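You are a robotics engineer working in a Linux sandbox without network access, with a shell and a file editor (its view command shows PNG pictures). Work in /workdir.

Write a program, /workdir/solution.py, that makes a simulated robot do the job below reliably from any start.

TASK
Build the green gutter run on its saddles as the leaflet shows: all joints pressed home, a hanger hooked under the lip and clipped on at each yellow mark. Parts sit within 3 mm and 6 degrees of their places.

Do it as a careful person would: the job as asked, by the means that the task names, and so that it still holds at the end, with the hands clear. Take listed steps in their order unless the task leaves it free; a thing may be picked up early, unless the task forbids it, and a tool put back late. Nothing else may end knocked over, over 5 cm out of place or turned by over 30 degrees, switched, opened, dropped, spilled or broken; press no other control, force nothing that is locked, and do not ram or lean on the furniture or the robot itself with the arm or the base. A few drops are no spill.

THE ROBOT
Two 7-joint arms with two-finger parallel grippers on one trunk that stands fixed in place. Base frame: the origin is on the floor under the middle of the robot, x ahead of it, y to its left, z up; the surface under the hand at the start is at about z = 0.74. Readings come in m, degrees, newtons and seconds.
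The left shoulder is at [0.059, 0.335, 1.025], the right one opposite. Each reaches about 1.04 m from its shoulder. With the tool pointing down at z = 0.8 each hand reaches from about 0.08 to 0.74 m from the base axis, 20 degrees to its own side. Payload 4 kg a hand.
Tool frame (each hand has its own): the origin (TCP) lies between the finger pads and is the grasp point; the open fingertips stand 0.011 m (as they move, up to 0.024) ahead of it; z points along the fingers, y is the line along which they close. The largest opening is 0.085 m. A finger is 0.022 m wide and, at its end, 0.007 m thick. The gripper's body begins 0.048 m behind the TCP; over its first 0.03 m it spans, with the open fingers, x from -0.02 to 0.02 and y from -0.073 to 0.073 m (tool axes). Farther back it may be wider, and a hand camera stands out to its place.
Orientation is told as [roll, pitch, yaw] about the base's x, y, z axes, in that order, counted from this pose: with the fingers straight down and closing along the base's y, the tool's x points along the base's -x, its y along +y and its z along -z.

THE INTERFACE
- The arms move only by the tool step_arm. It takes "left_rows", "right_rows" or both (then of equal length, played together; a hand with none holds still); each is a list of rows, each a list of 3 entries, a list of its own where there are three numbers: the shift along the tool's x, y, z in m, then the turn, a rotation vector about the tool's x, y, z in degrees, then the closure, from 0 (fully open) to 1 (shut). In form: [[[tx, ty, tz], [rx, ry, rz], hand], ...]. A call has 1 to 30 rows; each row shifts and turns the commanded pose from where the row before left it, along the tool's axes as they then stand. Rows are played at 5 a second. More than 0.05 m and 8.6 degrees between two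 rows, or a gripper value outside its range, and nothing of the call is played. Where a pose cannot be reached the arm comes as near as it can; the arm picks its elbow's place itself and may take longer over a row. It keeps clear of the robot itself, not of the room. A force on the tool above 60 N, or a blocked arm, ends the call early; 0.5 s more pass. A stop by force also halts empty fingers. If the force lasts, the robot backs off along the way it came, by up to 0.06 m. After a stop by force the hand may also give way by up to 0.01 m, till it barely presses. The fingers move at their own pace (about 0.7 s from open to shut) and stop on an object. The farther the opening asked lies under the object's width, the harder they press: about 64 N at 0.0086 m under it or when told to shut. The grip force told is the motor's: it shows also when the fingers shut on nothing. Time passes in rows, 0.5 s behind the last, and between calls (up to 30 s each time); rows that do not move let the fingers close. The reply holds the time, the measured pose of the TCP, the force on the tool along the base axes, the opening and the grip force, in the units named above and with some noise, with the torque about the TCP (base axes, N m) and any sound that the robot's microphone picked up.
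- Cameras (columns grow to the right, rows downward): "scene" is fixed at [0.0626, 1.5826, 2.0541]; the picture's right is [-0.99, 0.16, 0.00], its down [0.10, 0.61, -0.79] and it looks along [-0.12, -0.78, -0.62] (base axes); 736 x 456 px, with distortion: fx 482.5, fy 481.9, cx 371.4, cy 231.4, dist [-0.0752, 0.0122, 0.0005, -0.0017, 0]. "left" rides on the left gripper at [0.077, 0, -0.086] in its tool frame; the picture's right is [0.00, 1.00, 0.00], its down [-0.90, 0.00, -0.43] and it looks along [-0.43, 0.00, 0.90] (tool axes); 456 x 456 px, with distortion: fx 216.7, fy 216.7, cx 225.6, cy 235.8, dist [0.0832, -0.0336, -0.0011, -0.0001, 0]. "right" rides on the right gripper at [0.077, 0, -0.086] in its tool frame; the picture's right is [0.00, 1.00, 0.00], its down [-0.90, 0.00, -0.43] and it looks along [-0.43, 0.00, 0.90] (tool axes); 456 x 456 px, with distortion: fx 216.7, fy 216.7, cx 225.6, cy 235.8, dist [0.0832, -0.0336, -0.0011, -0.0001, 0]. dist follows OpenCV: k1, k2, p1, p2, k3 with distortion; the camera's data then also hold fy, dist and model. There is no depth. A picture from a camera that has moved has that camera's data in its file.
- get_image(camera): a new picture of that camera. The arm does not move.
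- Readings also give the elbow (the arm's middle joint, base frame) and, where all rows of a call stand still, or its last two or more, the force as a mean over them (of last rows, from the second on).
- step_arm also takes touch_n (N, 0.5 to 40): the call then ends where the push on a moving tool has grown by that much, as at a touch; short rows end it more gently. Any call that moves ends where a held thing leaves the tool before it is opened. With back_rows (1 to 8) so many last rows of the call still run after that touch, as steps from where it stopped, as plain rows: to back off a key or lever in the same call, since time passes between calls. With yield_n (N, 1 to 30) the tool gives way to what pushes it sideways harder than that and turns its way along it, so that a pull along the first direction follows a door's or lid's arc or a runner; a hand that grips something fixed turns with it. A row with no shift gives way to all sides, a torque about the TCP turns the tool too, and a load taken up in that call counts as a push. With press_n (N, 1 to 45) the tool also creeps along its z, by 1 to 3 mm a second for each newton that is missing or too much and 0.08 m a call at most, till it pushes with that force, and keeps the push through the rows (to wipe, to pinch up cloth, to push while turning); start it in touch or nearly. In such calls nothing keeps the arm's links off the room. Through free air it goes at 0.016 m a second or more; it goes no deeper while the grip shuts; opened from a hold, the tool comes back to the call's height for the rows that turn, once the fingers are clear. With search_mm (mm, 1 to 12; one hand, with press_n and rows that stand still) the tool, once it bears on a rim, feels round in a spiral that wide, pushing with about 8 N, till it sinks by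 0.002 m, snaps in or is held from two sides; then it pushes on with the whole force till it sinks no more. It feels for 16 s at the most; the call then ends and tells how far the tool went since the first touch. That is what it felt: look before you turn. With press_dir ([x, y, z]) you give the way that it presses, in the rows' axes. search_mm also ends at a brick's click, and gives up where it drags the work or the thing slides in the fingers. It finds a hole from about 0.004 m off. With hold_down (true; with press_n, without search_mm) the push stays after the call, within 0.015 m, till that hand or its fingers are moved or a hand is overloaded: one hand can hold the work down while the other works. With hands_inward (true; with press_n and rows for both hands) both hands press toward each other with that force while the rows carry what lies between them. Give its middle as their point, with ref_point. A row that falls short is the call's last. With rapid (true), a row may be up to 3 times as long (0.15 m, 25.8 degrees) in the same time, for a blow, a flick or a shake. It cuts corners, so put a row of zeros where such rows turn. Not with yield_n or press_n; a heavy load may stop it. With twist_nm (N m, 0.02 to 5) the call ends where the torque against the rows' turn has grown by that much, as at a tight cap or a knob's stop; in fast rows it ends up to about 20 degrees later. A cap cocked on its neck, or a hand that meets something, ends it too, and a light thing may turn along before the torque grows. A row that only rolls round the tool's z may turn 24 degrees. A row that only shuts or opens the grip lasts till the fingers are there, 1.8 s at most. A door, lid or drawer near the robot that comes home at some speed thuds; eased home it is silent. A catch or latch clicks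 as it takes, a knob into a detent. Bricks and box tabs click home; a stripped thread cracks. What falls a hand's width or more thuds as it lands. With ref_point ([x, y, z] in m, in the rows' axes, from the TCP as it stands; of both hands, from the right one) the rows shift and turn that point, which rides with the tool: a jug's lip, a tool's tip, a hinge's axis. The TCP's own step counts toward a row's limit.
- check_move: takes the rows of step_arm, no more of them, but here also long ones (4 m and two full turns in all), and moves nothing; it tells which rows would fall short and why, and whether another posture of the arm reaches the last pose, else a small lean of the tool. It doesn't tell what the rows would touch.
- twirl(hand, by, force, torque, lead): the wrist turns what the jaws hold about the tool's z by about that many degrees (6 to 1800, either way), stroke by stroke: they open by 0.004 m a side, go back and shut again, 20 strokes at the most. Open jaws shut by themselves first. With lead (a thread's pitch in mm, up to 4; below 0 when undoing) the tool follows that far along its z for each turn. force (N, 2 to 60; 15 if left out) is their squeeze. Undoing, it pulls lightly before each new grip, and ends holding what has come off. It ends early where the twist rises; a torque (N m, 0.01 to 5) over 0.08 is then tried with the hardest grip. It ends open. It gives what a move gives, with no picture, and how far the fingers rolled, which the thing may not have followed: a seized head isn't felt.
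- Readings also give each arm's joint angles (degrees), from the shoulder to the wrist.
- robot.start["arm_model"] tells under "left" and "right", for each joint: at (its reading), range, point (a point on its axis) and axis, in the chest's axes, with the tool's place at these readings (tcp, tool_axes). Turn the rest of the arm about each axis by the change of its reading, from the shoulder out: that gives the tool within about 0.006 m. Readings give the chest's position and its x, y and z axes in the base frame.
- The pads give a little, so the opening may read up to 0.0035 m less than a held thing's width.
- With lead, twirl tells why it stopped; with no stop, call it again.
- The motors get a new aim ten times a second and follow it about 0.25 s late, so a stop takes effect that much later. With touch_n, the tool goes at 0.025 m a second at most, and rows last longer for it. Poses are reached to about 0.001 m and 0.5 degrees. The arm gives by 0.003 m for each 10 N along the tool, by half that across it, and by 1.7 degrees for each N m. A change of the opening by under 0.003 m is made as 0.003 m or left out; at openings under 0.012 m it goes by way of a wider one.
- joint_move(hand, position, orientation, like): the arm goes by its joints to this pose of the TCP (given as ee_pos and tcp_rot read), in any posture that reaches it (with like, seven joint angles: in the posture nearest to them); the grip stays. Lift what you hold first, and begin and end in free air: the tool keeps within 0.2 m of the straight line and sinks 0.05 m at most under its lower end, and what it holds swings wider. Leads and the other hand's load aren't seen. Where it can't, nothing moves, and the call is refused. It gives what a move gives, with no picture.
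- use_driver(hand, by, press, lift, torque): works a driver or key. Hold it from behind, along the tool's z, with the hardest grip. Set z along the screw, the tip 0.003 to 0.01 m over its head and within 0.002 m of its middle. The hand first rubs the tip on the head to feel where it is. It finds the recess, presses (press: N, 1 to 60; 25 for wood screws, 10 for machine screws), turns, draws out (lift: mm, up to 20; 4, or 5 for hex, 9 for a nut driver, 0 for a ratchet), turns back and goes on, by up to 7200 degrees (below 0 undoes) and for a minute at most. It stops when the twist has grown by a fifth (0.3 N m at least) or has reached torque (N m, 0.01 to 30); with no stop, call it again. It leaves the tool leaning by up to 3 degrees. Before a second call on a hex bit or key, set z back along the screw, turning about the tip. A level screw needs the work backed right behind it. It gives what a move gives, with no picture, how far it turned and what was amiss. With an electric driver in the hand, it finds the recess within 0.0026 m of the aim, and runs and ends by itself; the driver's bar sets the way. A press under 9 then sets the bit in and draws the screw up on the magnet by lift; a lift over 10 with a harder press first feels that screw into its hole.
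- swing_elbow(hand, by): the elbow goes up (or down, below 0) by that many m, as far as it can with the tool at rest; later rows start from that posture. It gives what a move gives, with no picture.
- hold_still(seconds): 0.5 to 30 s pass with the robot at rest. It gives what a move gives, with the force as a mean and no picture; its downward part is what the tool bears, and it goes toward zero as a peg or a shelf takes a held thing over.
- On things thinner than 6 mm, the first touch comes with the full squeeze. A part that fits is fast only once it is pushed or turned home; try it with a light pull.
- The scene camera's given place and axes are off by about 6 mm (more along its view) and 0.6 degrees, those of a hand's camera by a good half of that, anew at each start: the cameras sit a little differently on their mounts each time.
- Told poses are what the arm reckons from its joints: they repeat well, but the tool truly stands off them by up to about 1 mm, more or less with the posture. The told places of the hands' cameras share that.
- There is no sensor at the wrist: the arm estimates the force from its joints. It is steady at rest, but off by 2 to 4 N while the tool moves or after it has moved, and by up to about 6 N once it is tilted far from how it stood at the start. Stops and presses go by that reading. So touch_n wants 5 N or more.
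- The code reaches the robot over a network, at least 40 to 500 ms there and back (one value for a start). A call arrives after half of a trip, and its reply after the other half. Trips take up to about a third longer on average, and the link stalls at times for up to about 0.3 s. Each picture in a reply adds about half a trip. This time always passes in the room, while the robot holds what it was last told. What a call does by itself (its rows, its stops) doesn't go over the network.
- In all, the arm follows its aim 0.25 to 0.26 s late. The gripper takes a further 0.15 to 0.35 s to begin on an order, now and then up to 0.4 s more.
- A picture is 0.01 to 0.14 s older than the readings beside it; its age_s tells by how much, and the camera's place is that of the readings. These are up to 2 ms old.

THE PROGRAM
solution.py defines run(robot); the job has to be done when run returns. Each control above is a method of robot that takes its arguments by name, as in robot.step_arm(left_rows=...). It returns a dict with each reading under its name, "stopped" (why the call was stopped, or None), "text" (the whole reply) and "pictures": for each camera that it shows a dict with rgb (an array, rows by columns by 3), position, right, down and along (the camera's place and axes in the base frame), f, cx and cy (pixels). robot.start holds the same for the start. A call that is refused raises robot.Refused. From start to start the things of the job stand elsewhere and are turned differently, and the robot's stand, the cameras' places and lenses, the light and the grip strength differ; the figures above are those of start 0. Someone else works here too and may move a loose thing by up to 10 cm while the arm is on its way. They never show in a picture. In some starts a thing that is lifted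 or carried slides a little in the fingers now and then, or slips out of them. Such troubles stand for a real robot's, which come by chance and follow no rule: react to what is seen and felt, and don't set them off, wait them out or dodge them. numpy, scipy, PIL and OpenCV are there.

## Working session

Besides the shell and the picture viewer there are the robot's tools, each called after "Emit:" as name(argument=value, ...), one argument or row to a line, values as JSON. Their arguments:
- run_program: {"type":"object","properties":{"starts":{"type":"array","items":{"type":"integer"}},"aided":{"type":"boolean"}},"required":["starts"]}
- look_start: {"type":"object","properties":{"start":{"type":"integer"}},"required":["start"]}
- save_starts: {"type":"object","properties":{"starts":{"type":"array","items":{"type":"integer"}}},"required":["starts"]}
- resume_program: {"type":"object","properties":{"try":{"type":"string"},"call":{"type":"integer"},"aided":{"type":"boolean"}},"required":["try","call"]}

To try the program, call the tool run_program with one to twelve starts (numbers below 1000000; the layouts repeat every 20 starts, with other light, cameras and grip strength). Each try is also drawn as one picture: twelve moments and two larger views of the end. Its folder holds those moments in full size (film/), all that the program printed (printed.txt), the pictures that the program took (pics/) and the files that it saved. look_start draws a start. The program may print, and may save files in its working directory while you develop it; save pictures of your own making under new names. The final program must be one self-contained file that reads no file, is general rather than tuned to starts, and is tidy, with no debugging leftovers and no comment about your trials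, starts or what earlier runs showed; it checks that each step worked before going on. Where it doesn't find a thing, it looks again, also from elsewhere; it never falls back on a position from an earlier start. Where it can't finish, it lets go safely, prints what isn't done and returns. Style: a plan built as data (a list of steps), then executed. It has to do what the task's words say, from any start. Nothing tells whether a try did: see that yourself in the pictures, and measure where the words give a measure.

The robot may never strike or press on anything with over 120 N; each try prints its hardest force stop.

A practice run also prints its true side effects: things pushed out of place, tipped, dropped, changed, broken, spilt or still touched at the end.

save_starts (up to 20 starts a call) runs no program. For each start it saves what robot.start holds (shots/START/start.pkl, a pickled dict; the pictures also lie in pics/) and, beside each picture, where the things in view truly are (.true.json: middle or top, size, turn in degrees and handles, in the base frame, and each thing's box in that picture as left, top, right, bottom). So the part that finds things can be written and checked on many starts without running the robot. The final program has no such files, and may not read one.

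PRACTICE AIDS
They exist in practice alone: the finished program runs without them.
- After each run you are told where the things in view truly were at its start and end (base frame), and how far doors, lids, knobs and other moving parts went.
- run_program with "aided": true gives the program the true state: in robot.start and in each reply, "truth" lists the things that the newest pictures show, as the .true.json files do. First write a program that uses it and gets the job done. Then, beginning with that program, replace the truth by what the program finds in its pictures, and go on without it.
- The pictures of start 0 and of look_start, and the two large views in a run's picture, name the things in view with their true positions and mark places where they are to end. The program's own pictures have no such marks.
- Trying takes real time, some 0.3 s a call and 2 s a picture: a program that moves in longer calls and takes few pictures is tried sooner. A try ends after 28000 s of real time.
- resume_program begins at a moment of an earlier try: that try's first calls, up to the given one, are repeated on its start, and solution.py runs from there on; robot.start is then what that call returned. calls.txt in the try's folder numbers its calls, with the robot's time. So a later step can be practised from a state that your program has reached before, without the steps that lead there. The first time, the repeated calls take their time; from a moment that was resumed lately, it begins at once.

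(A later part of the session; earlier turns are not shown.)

Emit:
run_program(
  starts=[518,519,520,521,522,523],
)

```text
start 518: the program ran to its end; ended at 857 s after 440 calls; force stops 0; side effects: none; picture: runs/120_start518/film.png
truly, at the start (base frame, m): long green gutter middle [0.621, 0.2, 0.833], turned -90.0 degrees; hidden hanger middle [0.457, 0.19, 0.773], turned -90.0 degrees; hidden hanger middle [0.453, 0.125, 0.773], turned -100.0 degrees; hidden hanger middle [0.432, 0.015, 0.773], turned -81.0 degrees; wire leaf strainer middle [0.46, 0.39, 0.789], turned 90.0 degrees; green slip joiner middle [0.457, -0.056, 0.799], turned 0.0 degrees; short green gutter middle [0.457, -0.23, 0.797], turned 0.0 degrees; green left-hand end cap middle [0.622, 0.467, 0.8], turned -180.0 degrees; green right-hand end cap middle [0.622, -0.265, 0.8], turned 0.0 degrees; drop outlet middle [0.473, 0.297, 0.768], turned 117.0 degrees; gutter kit board middle [0.55, 0.1, 0.768], turned -90.0 degrees
truly, at the end (base frame, m): long green gutter middle [0.621, 0.199, 0.833], turned -90.0 degrees; hidden hanger middle [0.624, 0.122, 0.871], turned -90.0 degrees; hidden hanger middle [0.624, 0.313, 0.871], turned -90.0 degrees; hidden hanger middle [0.624, -0.067, 0.87], turned -90.0 degrees; wire leaf strainer middle [0.643, 0.218, 0.81], turned 77.0 degrees; green slip joiner middle [0.621, 0.038, 0.831], turned 0.0 degrees; short green gutter middle [0.621, -0.059, 0.833], turned 0.0 degrees; green left-hand end cap middle [0.621, 0.354, 0.831], turned 180.0 degrees; green right-hand end cap middle [0.621, -0.149, 0.831], turned 0.0 degrees; drop outlet middle [0.642, 0.219, 0.777], turned 111.0 degrees; clip middle [0.687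, 0.313, 0.872], turned to -3.9 degrees (shut -6.0, open 25.0); clip middle [0.687, -0.067, 0.871], turned to -1.5 degrees (shut -6.0, open 25.0); clip middle [0.687, 0.122, 0.872], turned to -3.9 degrees (shut -6.0, open 25.0); gutter kit board middle [0.55, 0.099, 0.768], turned -90.0 degrees; orange crew t-shirt middle [0.883, -0.203, 0.784], its own corners (two of the hem, then the upper outer ends) [[0.977, -0.195, 0.743], [0.873, -0.222, 0.742], [0.964, -0.074, 0.752], [0.952, -0.262, 0.741]], the middle of its top edge [0.773, -0.171, 0.744], 12% lying open; gutter leaflet middle [0.936, 0.186, 0.873], turned -105.0 degrees
truly, parts that move: clip turns from -6 (shut) to 25 (open) degrees: -6 at the start, -6 to 2.4 on the way, -1.5 at the end; clip turns from -6 (shut) to 25 (open) degrees: -6 at the start, -6 to -6 on the way, -6 at the end; clip turns from -6 (shut) to 25 (open) degrees: -6 at the start, -6 to -6 on the way, -6 at the end; clip turns from -6 (shut) to 25 (open) degrees: -6 at the start, -6 to -6 on the way, -6 at the end; clip turns from -6 (shut) to 25 (open) degrees: -6 at the start, -6 to -6 on the way, -6 at the end; clip turns from -6 (shut) to 25 (open) degrees: -6 at the start, -6 to -6 on the way, -6 at the end; clip turns from -6 (shut) to 25 (open) degrees: -6 at the start, -6 to -6 on the way, -6 at the end; clip turns from -6 (shut) to 25 (open) degrees: -6 at the start, -6 to -6 on the way, -6 at the end
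set the strainer into the outlet: the strainer has slipped out of the hand
the gutter run is built

start 519: the program ran to its end; ended at 692 s after 419 calls; force stops 0; side effects: none; picture: runs/120_start519/film.png
truly, at the start (base frame, m): long green gutter middle [0.62, 0.05, 0.833], turned -90.0 degrees; hidden hanger middle [0.457, 0.04, 0.773], turned -90.0 degrees; hidden hanger middle [0.45, -0.016, 0.773], turned -108.0 degrees; hidden hanger middle [0.437, -0.121, 0.773], turned -121.0 degrees; wire leaf strainer middle [0.43, 0.32, 0.789], turned 147.0 degrees; green slip joiner middle [0.457, -0.206, 0.799], turned 0.0 degrees; short green gutter middle [0.457, -0.38, 0.797], turned 0.0 degrees; green left-hand end cap middle [0.622, 0.318, 0.8], turned -180.0 degrees; green right-hand end cap middle [0.622, -0.415, 0.8], turned 0.0 degrees; drop outlet middle [0.519, 0.155, 0.768], turned 121.0 degrees
truly, at the end (base frame, m): long green gutter middle [0.62, 0.05, 0.833], turned -90.0 degrees; hidden hanger middle [0.623, -0.025, 0.871], turned -90.0 degrees; hidden hanger middle [0.623, 0.164, 0.871], turned -90.0 degrees; hidden hanger middle [0.623, -0.214, 0.87], turned -90.0 degrees; wire leaf strainer middle [0.641, 0.072, 0.81], turned 154.0 degrees; green slip joiner middle [0.621, -0.111, 0.831], turned 0.0 degrees; short green gutter middle [0.621, -0.208, 0.833], turned 0.0 degrees; green left-hand end cap middle [0.62, 0.205, 0.831], turned -180.0 degrees; green right-hand end cap middle [0.621, -0.298, 0.831], turned 0.0 degrees; drop outlet middle [0.642, 0.07, 0.777], turned 122.0 degrees; clip middle [0.687, -0.214, 0.87], turned to -1.5 degrees (shut -6.0, open 25.0); clip middle [0.687, -0.025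, 0.872], turned to -3.9 degrees (shut -6.0, open 25.0); gutter kit board middle [0.55, -0.05, 0.768], turned -90.0 degrees; orange crew t-shirt middle [0.883, -0.352, 0.784], its own corners (two of the hem, then the upper outer ends) [[0.977, -0.344, 0.743], [0.873, -0.371, 0.742], [0.964, -0.223, 0.752], [0.952, -0.412, 0.741]], the middle of its top edge [0.773, -0.32, 0.744], 12% lying open; gutter leaflet middle [0.951, 0.033, 0.873], turned -79.0 degrees
truly, parts that move: clip turns from -6 (shut) to 25 (open) degrees: -6 at the start, -6 to -6 on the way, -6 at the end; clip turns from -6 (shut) to 25 (open) degrees: -6 at the start, -6 to -6 on the way, -6 at the end; clip turns from -6 (shut) to 25 (open) degrees: -6 at the start, -6 to -6 on the way, -6 at the end; clip turns from -6 (shut) to 25 (open) degrees: -6 at the start, -6 to 1.1 on the way, -3.9 at the end; clip turns from -6 (shut) to 25 (open) degrees: -6 at the start, -6 to -6 on the way, -6 at the end; clip turns from -6 (shut) to 25 (open) degrees: -6 at the start, -6 to -6 on the way, -6 at the end; clip turns from -6 (shut) to 25 (open) degrees: -6 at the start, -6 to -6 on the way, -6 at the end; clip turns from -6 (shut) to 25 (open) degrees: -6 at the start, -6 to -6 on the way, -6 at the end
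the gutter run is built

start 520: the program ran to its end; ended at 941 s after 456 calls; force stops 0; side effects: none; picture: runs/120_start520/film.png
truly, at the start (base frame, m): long green gutter middle [0.52, 0.1, 0.833], turned -90.0 degrees; hidden hanger middle [0.357, 0.09, 0.773], turned -90.0 degrees; hidden hanger middle [0.332, 0.026, 0.773], turned -89.0 degrees; hidden hanger middle [0.357, -0.06, 0.773], turned -90.0 degrees; wire leaf strainer middle [0.341, 0.386, 0.789], turned -112.0 degrees; green slip joiner middle [0.357, -0.156, 0.799], turned 0.0 degrees; short green gutter middle [0.357, -0.33, 0.797], turned 0.0 degrees; green left-hand end cap middle [0.522, 0.368, 0.8], turned -180.0 degrees; green right-hand end cap middle [0.522, -0.365, 0.8], turned 0.0 degrees; drop outlet middle [0.301, 0.18, 0.768], turned 64.0 degrees; gutter kit board middle [0.45, 0.0, 0.768], turned -90.0 degrees
truly, at the end (base frame, m): long green gutter middle [0.52, 0.099, 0.833], turned -90.0 degrees; hidden hanger middle [0.523, 0.024, 0.871], turned -90.0 degrees; hidden hanger middle [0.523, 0.214, 0.871], turned -90.0 degrees; hidden hanger middle [0.523, -0.164, 0.87], turned -90.0 degrees; wire leaf strainer middle [0.54, 0.12, 0.81], turned -89.0 degrees; green slip joiner middle [0.52, -0.062, 0.831], turned 0.0 degrees; short green gutter middle [0.52, -0.158, 0.833], turned 0.0 degrees; green left-hand end cap middle [0.52, 0.255, 0.831], turned -180.0 degrees; green right-hand end cap middle [0.52, -0.248, 0.831], turned 0.0 degrees; drop outlet middle [0.542, 0.119, 0.777], turned 45.0 degrees; clip middle [0.586, 0.214, 0.872], turned to -3.9 degrees (shut -6.0, open 25.0); clip middle [0.587, -0.164, 0.871], turned to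 -1.5 degrees (shut -6.0, open 25.0); clip middle [0.586, 0.024, 0.872], turned to -3.9 degrees (shut -6.0, open 25.0); gutter kit board middle [0.45, 0.0, 0.768], turned -90.0 degrees; orange crew t-shirt middle [0.783, -0.302, 0.784], its own corners (two of the hem, then the upper outer ends) [[0.877, -0.294, 0.743], [0.773, -0.321, 0.742], [0.864, -0.173, 0.752], [0.852, -0.362, 0.741]], the middle of its top edge [0.673, -0.27, 0.744], 12% lying open; gutter leaflet middle [0.819, 0.168, 0.873], turned -105.0 degrees
truly, parts that move: clip turns from -6 (shut) to 25 (open) degrees: -6 at the start, -6 to -6 on the way, -6 at the end; clip turns from -6 (shut) to 25 (open) degrees: -6 at the start, -6 to -6 on the way, -6 at the end; clip turns from -6 (shut) to 25 (open) degrees: -6 at the start, -6 to 2.1 on the way, -1.5 at the end; clip turns from -6 (shut) to 25 (open) degrees: -6 at the start, -6 to -6 on the way, -6 at the end; clip turns from -6 (shut) to 25 (open) degrees: -6 at the start, -6 to -6 on the way, -6 at the end; clip turns from -6 (shut) to 25 (open) degrees: -6 at the start, -6 to -6 on the way, -6 at the end; clip turns from -6 (shut) to 25 (open) degrees: -6 at the start, -6 to -6 on the way, -6 at the end; clip turns from -6 (shut) to 25 (open) degrees: -6 at the start, -6 to -6 on the way, -6 at the end
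set the strainer into the outlet: the strainer has slipped out of the hand
the gutter run is built

start 521: the program ran to its end; ended at 703 s after 408 calls; force stops 0; side effects: none; picture: runs/120_start521/film.png
truly, at the start (base frame, m): long green gutter middle [0.571, 0.2, 0.833], turned -90.0 degrees; hidden hanger middle [0.373, 0.203, 0.773], turned -107.0 degrees; hidden hanger middle [0.407, 0.115, 0.773], turned -90.0 degrees; hidden hanger middle [0.388, 0.031, 0.773], turned -112.0 degrees; wire leaf strainer middle [0.41, 0.39, 0.789], turned 90.0 degrees; green slip joiner middle [0.407, -0.056, 0.799], turned 0.0 degrees; short green gutter middle [0.407, -0.23, 0.797], turned 0.0 degrees; green left-hand end cap middle [0.572, 0.467, 0.8], turned -180.0 degrees; green right-hand end cap middle [0.572, -0.265, 0.8], turned 0.0 degrees; drop outlet middle [0.416, 0.312, 0.768], turned 71.0 degrees; clip middle [0.434, 0.185, 0.774], turned to -6.0 degrees (shut -6.0, open 25.0); gutter kit board middle [0.5, 0.1, 0.768], turned -90.0 degrees
truly, at the end (base frame, m): long green gutter middle [0.57, 0.2, 0.833], turned -90.0 degrees; hidden hanger middle [0.573, 0.315, 0.871], turned -90.0 degrees; hidden hanger middle [0.573, 0.126, 0.871], turned -90.0 degrees; hidden hanger middle [0.573, -0.065, 0.87], turned -90.0 degrees; wire leaf strainer middle [0.592, 0.221, 0.81], turned 89.0 degrees; green slip joiner middle [0.57, 0.039, 0.831], turned 0.0 degrees; short green gutter middle [0.571, -0.057, 0.833], turned 0.0 degrees; green left-hand end cap middle [0.57, 0.356, 0.831], turned -180.0 degrees; green right-hand end cap middle [0.571, -0.147, 0.831], turned 0.0 degrees; drop outlet middle [0.592, 0.22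, 0.777], turned 44.0 degrees; clip middle [0.637, 0.315, 0.872], turned to -3.9 degrees (shut -6.0, open 25.0); clip middle [0.637, -0.065, 0.871], turned to -1.5 degrees (shut -6.0, open 25.0); clip middle [0.637, 0.126, 0.872], turned to -3.9 degrees (shut -6.0, open 25.0); gutter kit board middle [0.5, 0.1, 0.768], turned -90.0 degrees; gutter leaflet middle [0.848, 0.221, 0.873], turned -78.0 degrees; orange crew t-shirt middle [0.833, -0.203, 0.784], its own corners (two of the hem, then the upper outer ends) [[0.927, -0.195, 0.743], [0.823, -0.222, 0.742], [0.914, -0.074, 0.752], [0.902, -0.262, 0.741]], the middle of its top edge [0.723, -0.171, 0.744], 12% lying open
truly, parts that move: clip turns from -6 (shut) to 25 (open) degrees: -6 at the start, -6 to -1.4 on the way, -1.5 at the end; clip turns from -6 (shut) to 25 (open) degrees: -6 at the start, -6 to -6 on the way, -6 at the end; clip turns from -6 (shut) to 25 (open) degrees: -6 at the start, -6 to -6 on the way, -6 at the end; clip turns from -6 (shut) to 25 (open) degrees: -6 at the start, -6 to -6 on the way, -6 at the end; clip turns from -6 (shut) to 25 (open) degrees: -6 at the start, -6 to -6 on the way, -6 at the end; clip turns from -6 (shut) to 25 (open) degrees: -6 at the start, -6 to -6 on the way, -6 at the end; clip turns from -6 (shut) to 25 (open) degrees: -6 at the start, -6 to -6 on the way, -6 at the end; clip turns from -6 (shut) to 25 (open) degrees: -6 at the start, -6 to -6 on the way, -6 at the end
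the gutter run is built

start 522: the program ran to its end; ended at 918 s after 540 calls; force stops 0; side effects: none; picture: runs/120_start522/film.png
truly, at the start (base frame, m): long green gutter middle [0.67, 0.05, 0.833], turned -90.0 degrees; hidden hanger middle [0.507, 0.04, 0.773], turned -90.0 degrees; hidden hanger middle [0.507, -0.035, 0.773], turned -90.0 degrees; hidden hanger middle [0.507, -0.11, 0.773], turned -90.0 degrees; wire leaf strainer middle [0.482, 0.338, 0.789], turned -93.0 degrees; green slip joiner middle [0.507, -0.206, 0.799], turned 0.0 degrees; short green gutter middle [0.507, -0.38, 0.797], turned 0.0 degrees; green left-hand end cap middle [0.672, 0.318, 0.8], turned -180.0 degrees; green right-hand end cap middle [0.672, -0.415, 0.8], turned 0.0 degrees; drop outlet middle [0.58, 0.152, 0.768], turned 6.0 degrees; gutter kit board middle [0.6, -0.05, 0.768], turned -90.0 degrees
truly, at the end (base frame, m): long green gutter middle [0.67, 0.05, 0.833], turned -90.0 degrees; hidden hanger middle [0.673, 0.165, 0.871], turned -90.0 degrees; hidden hanger middle [0.673, -0.024, 0.871], turned -90.0 degrees; hidden hanger middle [0.673, -0.216, 0.87], turned -90.0 degrees; wire leaf strainer middle [0.693, 0.07, 0.81], turned -94.0 degrees; green slip joiner middle [0.67, -0.111, 0.831], turned 0.0 degrees; short green gutter middle [0.67, -0.207, 0.833], turned 0.0 degrees; green left-hand end cap middle [0.67, 0.206, 0.831], turned -180.0 degrees; green right-hand end cap middle [0.67, -0.297, 0.831], turned 0.0 degrees; drop outlet middle [0.692, 0.07, 0.777], turned 13.0 degrees; clip middle [0.737, 0.165, 0.872], turned to -3.9 degrees (shut -6.0, open 25.0); clip middle [0.737, -0.216, 0.871], turned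 to -1.5 degrees (shut -6.0, open 25.0); clip middle [0.737, -0.024, 0.872], turned to -3.9 degrees (shut -6.0, open 25.0); gutter kit board middle [0.6, -0.05, 0.768], turned -90.0 degrees; orange crew t-shirt middle [0.933, -0.352, 0.784], its own corners (two of the hem, then the upper outer ends) [[1.027, -0.344, 0.743], [0.923, -0.371, 0.742], [1.014, -0.223, 0.752], [1.002, -0.412, 0.741]], the middle of its top edge [0.823, -0.32, 0.744], 12% lying open; gutter leaflet middle [1.001, 0.057, 0.873], turned -111.0 degrees
truly, parts that move: clip turns from -6 (shut) to 25 (open) degrees: -6 at the start, -6 to -6 on the way, -6 at the end; clip turns from -6 (shut) to 25 (open) degrees: -6 at the start, -6 to -6 on the way, -6 at the end; clip turns from -6 (shut) to 25 (open) degrees: -6 at the start, -6 to -6 on the way, -6 at the end; clip turns from -6 (shut) to 25 (open) degrees: -6 at the start, -6 to 1.5 on the way, -1.5 at the end; clip turns from -6 (shut) to 25 (open) degrees: -6 at the start, -6 to -6 on the way, -6 at the end; clip turns from -6 (shut) to 25 (open) degrees: -6 at the start, -6 to -6 on the way, -6 at the end; clip turns from -6 (shut) to 25 (open) degrees: -6 at the start, -6 to -6 on the way, -6 at the end; clip turns from -6 (shut) to 25 (open) degrees: -6 at the start, -6 to -6 on the way, -6 at the end
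press the joiner onto the long gutter: a joint has come apart
hook and clip on hanger 2: the hanger has slipped out of the hand
the gutter run is built

start 523: the program ran to its end; ended at 766 s after 436 calls; force stops 0; side effects: none; picture: runs/120_start523/film.png
truly, at the start (base frame, m): long green gutter middle [0.62, 0.05, 0.833], turned -90.0 degrees; hidden hanger middle [0.457, 0.04, 0.773], turned -90.0 degrees; hidden hanger middle [0.457, -0.035, 0.773], turned -90.0 degrees; hidden hanger middle [0.457, -0.11, 0.773], turned -90.0 degrees; wire leaf strainer middle [0.598, 0.399, 0.789], turned 30.0 degrees; green slip joiner middle [0.457, -0.206, 0.799], turned 0.0 degrees; short green gutter middle [0.457, -0.38, 0.797], turned 0.0 degrees; green left-hand end cap middle [0.622, 0.318, 0.8], turned -180.0 degrees; green right-hand end cap middle [0.622, -0.415, 0.8], turned 0.0 degrees; drop outlet middle [0.506, 0.128, 0.768], turned 105.0 degrees; gutter kit board middle [0.55, -0.05, 0.768], turned -90.0 degrees
truly, at the end (base frame, m): long green gutter middle [0.621, 0.05, 0.833], turned -90.0 degrees; hidden hanger middle [0.623, 0.165, 0.871], turned -90.0 degrees; hidden hanger middle [0.624, -0.024, 0.871], turned -90.0 degrees; hidden hanger middle [0.624, -0.214, 0.87], turned -90.0 degrees; wire leaf strainer middle [0.643, 0.069, 0.81], turned 76.0 degrees; green slip joiner middle [0.621, -0.111, 0.831], turned 0.0 degrees; short green gutter middle [0.622, -0.207, 0.833], turned 0.0 degrees; green left-hand end cap middle [0.62, 0.206, 0.831], turned -180.0 degrees; green right-hand end cap middle [0.622, -0.298, 0.831], turned 0.0 degrees; drop outlet middle [0.642, 0.07, 0.777], turned 110.0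 degrees; clip middle [0.687, 0.165, 0.872], turned to -3.9 degrees (shut -6.0, open 25.0); clip middle [0.688, -0.214, 0.871], turned to -1.5 degrees (shut -6.0, open 25.0); clip middle [0.687, -0.024, 0.872], turned to -3.9 degrees (shut -6.0, open 25.0); gutter kit board middle [0.55, -0.05, 0.768], turned -90.0 degrees; gutter leaflet middle [0.894, 0.165, 0.873], turned -97.0 degrees; orange crew t-shirt middle [0.883, -0.352, 0.784], its own corners (two of the hem, then the upper outer ends) [[0.977, -0.344, 0.743], [0.873, -0.371, 0.742], [0.964, -0.223, 0.752], [0.952, -0.412, 0.741]], the middle of its top edge [0.773, -0.32, 0.744], 12% lying open
truly, parts that move: clip turns from -6 (shut) to 25 (open) degrees: -6 at the start, -6 to -6 on the way, -6 at the end; clip turns from -6 (shut) to 25 (open) degrees: -6 at the start, -6 to -6 on the way, -6 at the end; clip turns from -6 (shut) to 25 (open) degrees: -6 at the start, -6 to -6 on the way, -6 at the end; clip turns from -6 (shut) to 25 (open) degrees: -6 at the start, -6 to 1 on the way, -1.5 at the end; clip turns from -6 (shut) to 25 (open) degrees: -6 at the start, -6 to -6 on the way, -6 at the end; clip turns from -6 (shut) to 25 (open) degrees: -6 at the start, -6 to -6 on the way, -6 at the end; clip turns from -6 (shut) to 25 (open) degrees: -6 at the start, -6 to -6 on the way, -6 at the end; clip turns from -6 (shut) to 25 (open) degrees: -6 at the start, -6 to -6 on the way, -6 at the end
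the gutter run is built
```

View /workdir/runs/120_start522/film.png

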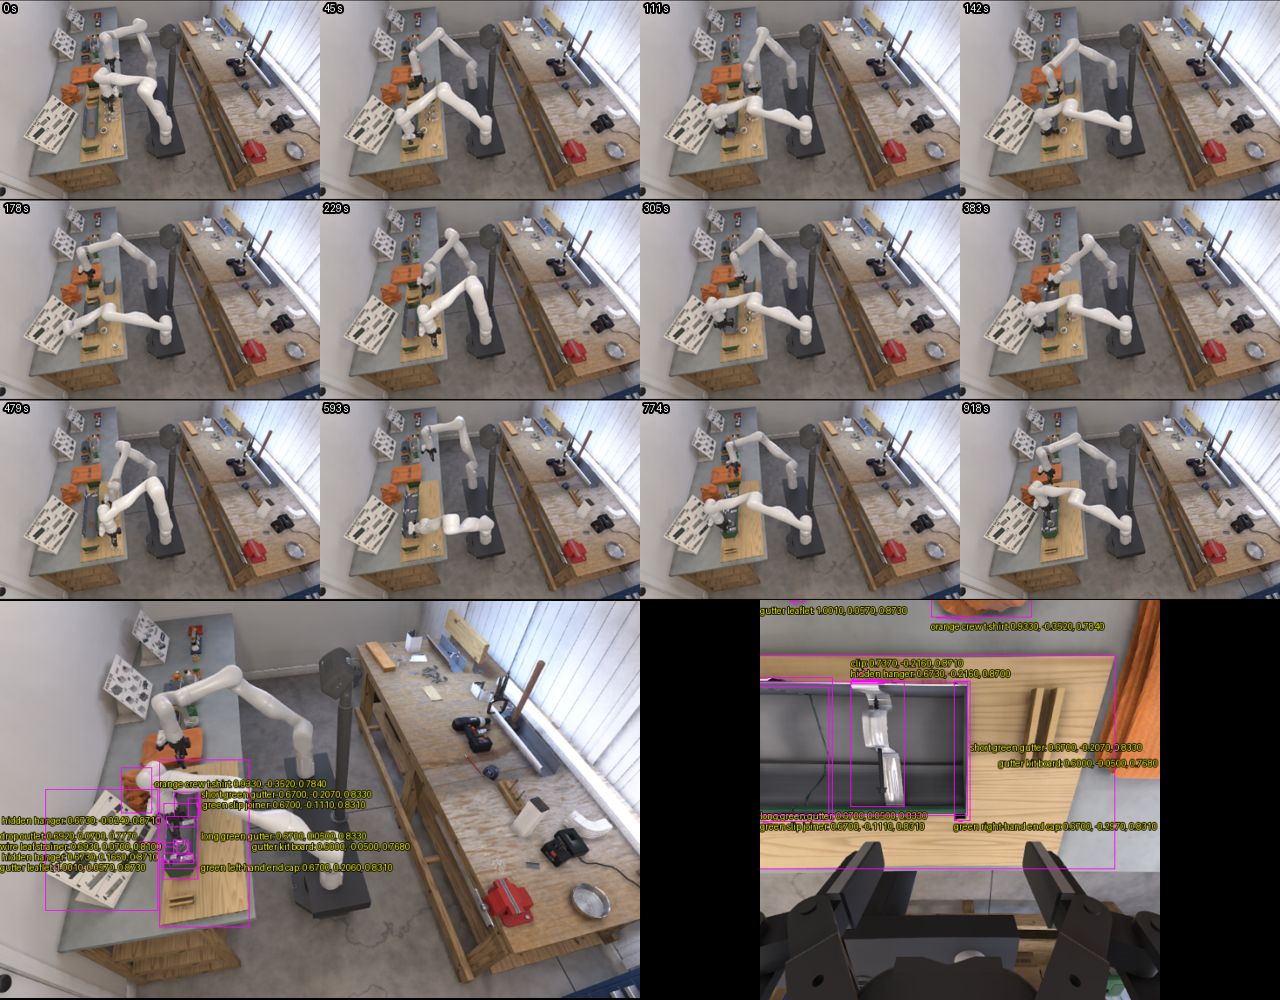

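```bash
cd /workdir; grep -n "DEV\|log(\|YELLOW" solution.py; sed -n 1,330p solution.py
```

```text
93:WOOD, GREEN, GREY, METAL, WIRE, WHITE, BLACK, YELLOW, HAND, ELSE = range(10)
298:        self.raw_tones = np.log(cv2.GaussianBlur(self.rgb, (0, 0), 0.6) + 6) @ TONES
299:        self.blue = np.log(cv2.GaussianBlur(self.rgb[..., 2], (0, 0), 0.6) + 6)  # wood is dark in it, wire light
"""Builds the green gutter run on its saddles.

Lengths are in mm, angles in degrees and forces in N. A pose is a 4 x 4 matrix. The gutter's
parts share one frame: x across the run toward the back wall, y along it, z up from its floor.
"""
from contextlib import suppress
from dataclasses import dataclass, replace
from functools import cache
from typing import Callable

import cv2
import numpy as np
from scipy.linalg import eigh
from scipy.ndimage import label
from scipy.optimize import least_squares, minimize
from scipy.spatial import cKDTree
from scipy.spatial.transform import Rotation as Rot


class Trouble(Exception):
    """Something did not go as planned."""


# ---------------------------------------------------------------- geometry

def vec(*values):
    return np.array(values, float)


def unit(v):
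    return v / np.maximum(np.linalg.norm(v, axis=-1, keepdims=True), 1e-9)


def pose(place=(0, 0, 0), rotation=np.eye(3)):
    T = np.eye(4)
    T[:3, :3], T[:3, 3] = rotation, place
    return T


def at(x=0.0, y=0.0, z=0.0):
    return pose((x, y, z))


def turn(axis, degrees):
    return pose(rotation=Rot.from_euler(axis, degrees, degrees=True).as_matrix())


def screw(six):
    """The pose of a shift and a rotation vector (radians)."""
    return pose(six[:3], Rot.from_rotvec(six[3:]).as_matrix())


def unscrew(T):
    return np.r_[T[:3, 3], Rot.from_matrix(T[:3, :3]).as_rotvec()]


def inv(T):
    return np.linalg.inv(T)


def apply(T, points):
    return np.asarray(points, float) @ T[:3, :3].T + T[:3, 3]


def apart(A, B):
    """Distance and angle between two poses."""
    six = unscrew(inv(A) @ B)
    return np.linalg.norm(six[:3]), np.degrees(np.linalg.norm(six[3:]))


def down(yaw):
    """The tool with its fingers down. Its camera is on the +x side at 180, on the +y side at 270."""
    return turn("z", yaw) @ turn("y", 180)


def stance(T):
    """A tool pose as place, lean and yaw: straight lines in these keep the wrist away from its stop."""
    lean = unit(np.cross((0, 0, -1), T[:3, 2])) * np.arccos(np.clip(-T[2, 2], -1, 1))
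    side = Rot.from_rotvec(-lean).apply(T[:3, 1])
    return np.r_[T[:3, 3], np.degrees(lean[:2]), np.degrees(np.arctan2(-side[0], side[1])) % 360]


def lean_of(T):
    return np.degrees(np.arccos(np.clip(-T[2, 2], -1, 1)))


def from_stance(s):
    return screw(np.r_[s[:3], np.radians(s[3:5]), 0]) @ down(s[5])


# ---------------------------------------------------------------- shapes

WOOD, GREEN, GREY, METAL, WIRE, WHITE, BLACK, YELLOW, HAND, ELSE = range(10)


def skin(rows, front, back=None):
    """The flat four-sided faces between rows of points, with the stuff seen from either side."""
    r = np.asarray(rows, float)
    faces = np.stack([r[:-1, :-1], r[:-1, 1:], r[1:, 1:], r[1:, :-1]], axis=2).reshape(-1, 4, 3)
    return faces, np.tile([front, front if back is None else back], (len(faces), 1))


def section(outline, y):
    return [(x, y, z) for x, z in outline]


def sheet(outline, y0, y1, front, back=None):
    return skin([section(outline, y0), section(outline, y1)], front, back)


def block(outline, y0, y1, stuff):
    """A solid with this outline in x and z."""
    ring = [*outline, outline[0]]
    hub = [np.mean(outline, axis=0)] * len(ring)
    return skin([section(hub, y0), section(ring, y0), section(ring, y1), section(hub, y1)], stuff)


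def box(x0, x1, y0, y1, z0, z1, stuff):
    return block([(x0, z0), (x1, z0), (x1, z1), (x0, z1)], y0, y1, stuff)


def lathe(outline, stuff, sides=24):
    """A round thing with this outline in radius and z."""
    a = np.linspace(0, 2 * np.pi, sides + 1)
    return skin([np.c_[r * np.cos(a), r * np.sin(a), np.full(sides + 1, z)] for r, z in outline], stuff)


def moved(T, piece):
    return apply(T, piece[0]), piece[1]


class Shape:
    """Faces, with points along their edges (for pictures) and all over them (for clearances)."""

    def __init__(self, *pieces, spacing=4.0, is_round=False):
        self.is_round, self.is_cage = is_round, pieces[0][1][0, 0] == WIRE
        self.faces, self.stuff = (np.concatenate(column) for column in zip(*pieces))
        self.normals = unit(np.cross(self.faces[:, 2] - self.faces[:, 0], self.faces[:, 3] - self.faces[:, 1]))
        edges, cloud, owner = {}, [], []
        for k, face in enumerate(self.faces):
            for side in range(4):
                ends = np.round(face[[side, (side + 1) % 4]], 2) + 0.0
                edges.setdefault(frozenset(map(tuple, ends)), []).append((k, side))
            sides = np.linalg.norm(face - np.roll(face, -1, axis=0), axis=1)
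            u, v = (g.reshape(-1, 1) for g in np.meshgrid(
                *(np.linspace(0, 1, int(max(sides[i], sides[i + 2]) / spacing) + 2) for i in (0, 1))))
            cloud.append((face[0] * (1 - u) + face[1] * u) * (1 - v) + (face[3] * (1 - u) + face[2] * u) * v)
            owner += [k] * len(u)
        cloud = np.concatenate(cloud)
        _, kept = np.unique(np.round(cloud / (0.6 * spacing)), axis=0, return_index=True)
        self.cloud, self.cloud_face = cloud[kept], np.array(owner)[kept]
        marks = []
        for ends, users in edges.items():
            (k, side), (other, _) = users[0], users[-1]
            flush = len(users) > 1 and abs(self.normals[k] @ self.normals[other]) > 0.9999
            if len(ends) == 2 and not (flush and set(self.stuff[k]) == set(self.stuff[other])):
                n = int(np.ceil(np.linalg.norm(np.subtract(*ends)) / spacing))
                marks += [(k, side, (i + 0.5) / n) for i in range(n)]
        k, side, share = np.array(marks).T
        a, b = (self.faces[k.astype(int), (side.astype(int) + i) % 4] for i in (0, 1))
        self.edge, self.tangent = a + share[:, None] * (b - a), unit(b - a)
        self.middle = (self.cloud.min(axis=0) + self.cloud.max(axis=0)) / 2

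    def gap(self, A, B):
        """How far the shape's farthest point moves from one pose to the other. A round shape's spin doesn't count."""
        points = self.cloud[::7] * (0, 0, 1) if self.is_round else self.cloud[::7]
        return np.linalg.norm(apply(A, points) - apply(B, points), axis=1).max()


GUTTER = [(64.5, 89.5), (62.5, 83), (62.5, 0.5), (-19, 0), (-20, 12), (-30.5, 16.5), (-35.5, 23.5), (-40.5, 35),
          (-45.5, 51), (-49.5, 60), (-55, 65.5), (-61.5, 68.5), (-63, 80.5), (-54, 87), (-53, 80.5)]
SLEEVE = [(66, 89.5), (66, -3.5), (-23, -3.5), (-23, 10), (-35, 15), (-52, 60), (-65.5, 65.5), (-65, 87.5)]
FLARE = [(67.2, 90), (67.2, -4.2), (-24.3, -4.2), (-24.3, 9), (-36, 14.7), (-54, 59), (-67, 65), (-67, 89.8)]
STRAP = [(-57.2, 22.1), (-62.3, 15.4), (-58.3, 5.4), (0.9, -0.6), (13.4, 27.9), (24.8, 26.3), (39, 21.7), (45.7, 1.9),
         (52.9, 1.3), (58.1, 4.3), (58.9, 29.6), (62.7, 29.9), (61.7, 19), (63.7, 15.2)]
TUBE = [(21, 0), (22.8, 0), (23.9, 31), (29.3, 31), (29.3, 33), (22.5, 33), (21, 0)]
CAGE = [(0, 0), (18.1, 0.5), (20.1, 18), (26.5, 22.6), (27.3, 55.7), (7.3, 75.5), (0, 75.5)]
RINGS = [(26.3, 56), (20, 19.5), (26.8, 39), (18, 0.5)]  # the cage's, by radius and height, the plainest first
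LONG, SHORT, JOINER = 160.2, 95.0, 30.1  # half their lengths
HOLE, HOLE_RADIUS = (21.7, 20.0), 24.5
BOARD_X, BOARD_Y, BOARD_TOP = (-249.5, 108.5), (-549.7, 349.3), -36.0  # in the long gutter's frame


def gutter_shape(half, hole=None):
    pieces = [sheet(GUTTER[:3], -half, half, GREEN, GREY), sheet(GUTTER[3:], -half, half, GREEN, GREY)]
    if hole is None:
        return Shape(*pieces, sheet(GUTTER[2:4], -half, half, GREEN, GREY))
    (back, _), (front, _) = GUTTER[2:4]
    a = np.linspace(0, np.pi, 17)
    xs, ys = hole[0] + HOLE_RADIUS * np.cos(a), HOLE_RADIUS * np.sin(a)
    line = [(x, 0) for x in (back, *xs, front)]
    rims = [[(x, hole[1] + sign * y, 0) for (x, _), y in zip(line, (0, *ys, 0))] for sign in (-1, 1)]
    return Shape(*pieces, skin([section(line, -half), rims[0]], GREEN, GREY),
                 skin([rims[1], section(line, half)], GREEN, GREY))


def joiner_shape():
    rows = [section(FLARE, -JOINER), section(SLEEVE, -25.3), section(SLEEVE, 25.3), section(FLARE, JOINER)]
    return Shape(skin(rows, GREEN))


def cap_shape(inward):
    """Its plate lies at y = 0."""
    ring = [*SLEEVE, SLEEVE[0]]
    return Shape(skin([section([(0, 70)] * len(ring), 0), section(ring, 0)], GREEN),
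                 skin([section(SLEEVE, 0), section(SLEEVE, 9.7 * inward), section(FLARE, 14 * inward)], GREEN))


def hanger_shape():
    bolt = lathe([(0, -2.75), (3.4, -2.75), (3.4, 2.75), (1.9, 2.75), (1.9, 85), (0, 85)], BLACK, 8)
    return Shape(sheet(STRAP, -11.2, 11.2, METAL), moved(at(-28.7, 0, 35.7) @ turn("y", 107.4), bolt), spacing=3)


def outlet_shape():
    return Shape(lathe(TUBE, WHITE), is_round=True)


def strainer_shape():
    return Shape(lathe(CAGE, WIRE), is_round=True)


def cage_wires():
    """Both ends of short pieces of the strainer's wires, and which of them belong to its rings."""
    radii, heights = np.transpose(CAGE[1:-1])

    def point(angle, radius, z):
        return radius * np.cos(angle), radius * np.sin(angle), z

    rings = [[point(a + step / r, r, z) for step in (0, 1)] for r, z in RINGS for a in np.arange(32) * np.pi / 16]
    bars = [[point(a + z, np.interp(z + step, heights, radii), z + step) for step in (0, 1)]
            for z in range(4, 72, 6) for a in np.arange(12) * np.pi / 6]
    return np.swapaxes(rings + bars, 0, 1), np.arange(len(rings + bars)) < len(rings)


def board_shape():
    """The board with its saddles and the caps' slots, in the frame of a long gutter that lies in its place."""
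    pieces = [box(*BOARD_X, *BOARD_Y, BOARD_TOP - 12, BOARD_TOP, WOOD)]
    for y in (105, -105, -253, -317):
        pieces += [box(-33, 77, y - 15, y + 15, BOARD_TOP, 0, WOOD), box(-33, -23.5, y - 15, y + 15, 0, 9, WOOD),
                   box(67.5, 77, y - 15, y + 15, 0, 9, WOOD)]
    for y in (280.5, 255.5, -452.5, -477.5):
        pieces.append(box(-27, 73, y - 4, y + 4, BOARD_TOP, -20, WOOD))
    return Shape(*pieces)


def fingertip(width):
    """How far the fingertips stand ahead of the TCP."""
    return np.sqrt(57 ** 2 - (width / 2 - 5.1) ** 2) - 32.3


@cache
def hand_shape(width):
    """The gripper at this opening, in its tool frame. Outlines are given in y and the distance behind the TCP."""
    y, h = width / 2, -fingertip(width)
    elbow = vec(56, 56) + vec(17, 19) * width / 85
    links = [([(y, h), (y + 7, h), (y + 12, h + 38), (y, h + 38)], 11),
             ([(y + 1, h + 38), (y + 13, h + 37), (y + 31, h + 48), elbow, elbow + (-4, 12), (30, 92),
               (y + 4, h + 50)], 14),
             ([(y + 2, h + 44), (y + 12, h + 42), (y + 15, h + 50), (19, 80), (7, 78)], 19.5)]
    pieces = [moved(turn("z", side) @ turn("x", 180), block(outline, -half, half, HAND))
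              for outline, half in links for side in (90, -90)]
    return Shape(*pieces, box(-12, 12, -22, 22, -60, -48, HAND), box(-20, 20, -33, 33, -80, -56, HAND),
                 box(-30, 30, -37, 37, -100, -78, HAND), lathe([(0, -98), (39, -98), (45, -160), (48, -310)], HAND, 12),
                 box(-55, -30, -16, 16, -120, -82, HAND), box(35, 100, -22, 22, -120, -92, HAND), spacing=5)

# ---------------------------------------------------------------- pictures

TONES = np.array([[1 / 3, 1, -0.5], [1 / 3, 0, 1], [1 / 3, -1, -0.5]], np.float32)  # light, warm, green


def sample(image, uv):
    """The image's values at these pixel positions."""
    flat = uv.reshape(-1, 2).astype(np.float32)
    grid = np.resize(flat, (len(flat) // 1000 + 1, 1000, 2))
    values = cv2.remap(image, grid, None, cv2.INTER_LINEAR, borderMode=cv2.BORDER_REPLICATE)
    return values.reshape(-1, *image.shape[2:])[:len(flat)].reshape(uv.shape[:-1] + image.shape[2:])


class Camera:
    """What has been learnt of a hand's camera: its error on the mount, and how it shows the board's wood."""

    def __init__(self):
        self.error = np.zeros(6)
        self.wood = None


class View:
    """One picture, with the things that were close to the lens when it was taken."""

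    def __init__(self, picture, camera, near=()):
        self.camera, self.near = camera, list(near)
        self.rgb = np.asarray(picture["rgb"], np.float32)
        axes = Rot.from_matrix(np.column_stack([picture[name] for name in ("right", "down", "along")]))
        self.told = pose(1000 * np.array(picture["position"]), axes.as_matrix())
        self.lens = np.array([[picture["f"], 0, picture["cx"]],
                              [0, picture.get("fy", picture["f"]), picture["cy"]], [0, 0, 1]], float)
        self.dist = np.array(picture.get("dist", np.zeros(5)), float)
        self.raw_tones = np.log(cv2.GaussianBlur(self.rgb, (0, 0), 0.6) + 6) @ TONES
        self.blue = np.log(cv2.GaussianBlur(self.rgb[..., 2], (0, 0), 0.6) + 6)  # wood is dark in it, wire light
        lines = cv2.morphologyEx(self.blue, cv2.MORPH_TOPHAT, np.ones((5, 5)))
        self.mesh = cv2.medianBlur(cv2.GaussianBlur(lines, (0, 0), 1.5), 5)  # how full of thin light lines it is
        if camera.wood is None:
            camera.wood = self.wood_tone()

    @property
    def T(self):
        return self.told @ screw(self.camera.error)

    @property
    def tones(self):
        return self.raw_tones - self.camera.wood.astype(np.float32)

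    def wood_tone(self):
        """How the board's wood looks: the common tone nearest to what the tone of the black fingers foretells."""
        uv = np.stack(np.meshgrid(*(np.arange(0.0, size, 8) for size in self.rgb.shape[1::-1])), -1).reshape(-1, 2)
        fingers = cast(self.T[:3, 3], 100 * self.rays(uv), self.near)[0] == HAND
        tone = np.median(sample(self.raw_tones, uv[fingers]), axis=0) + (1.17, 0.51, 0.08)
        tones = self.raw_tones[self.raw_tones[..., 0] > tone[0] - 0.7]
        for reach in (0.15, 0.1, 0.1):
            like = tones[np.hypot(tones[:, 1] - tone[1], 3 * (tones[:, 2] - tone[2])) < reach]
            tone = np.median(like, axis=0) if len(like) > 500 else tone
        return tone

    def pixels(self, points):
        seen = apply(inv(self.T), points)
        x, y = np.moveaxis(seen[..., :2] / np.maximum(seen[..., 2:], 1e-3), -1, 0)
        k1, k2, p1, p2, k3 = self.dist
        r2 = np.minimum(x * x + y * y, 2.6)
        gain = 1 + r2 * (k1 + r2 * (k2 + r2 * k3))
        u = x * gain + 2 * p1 * x * y + p2 * (r2 + 2 * x * x)
```

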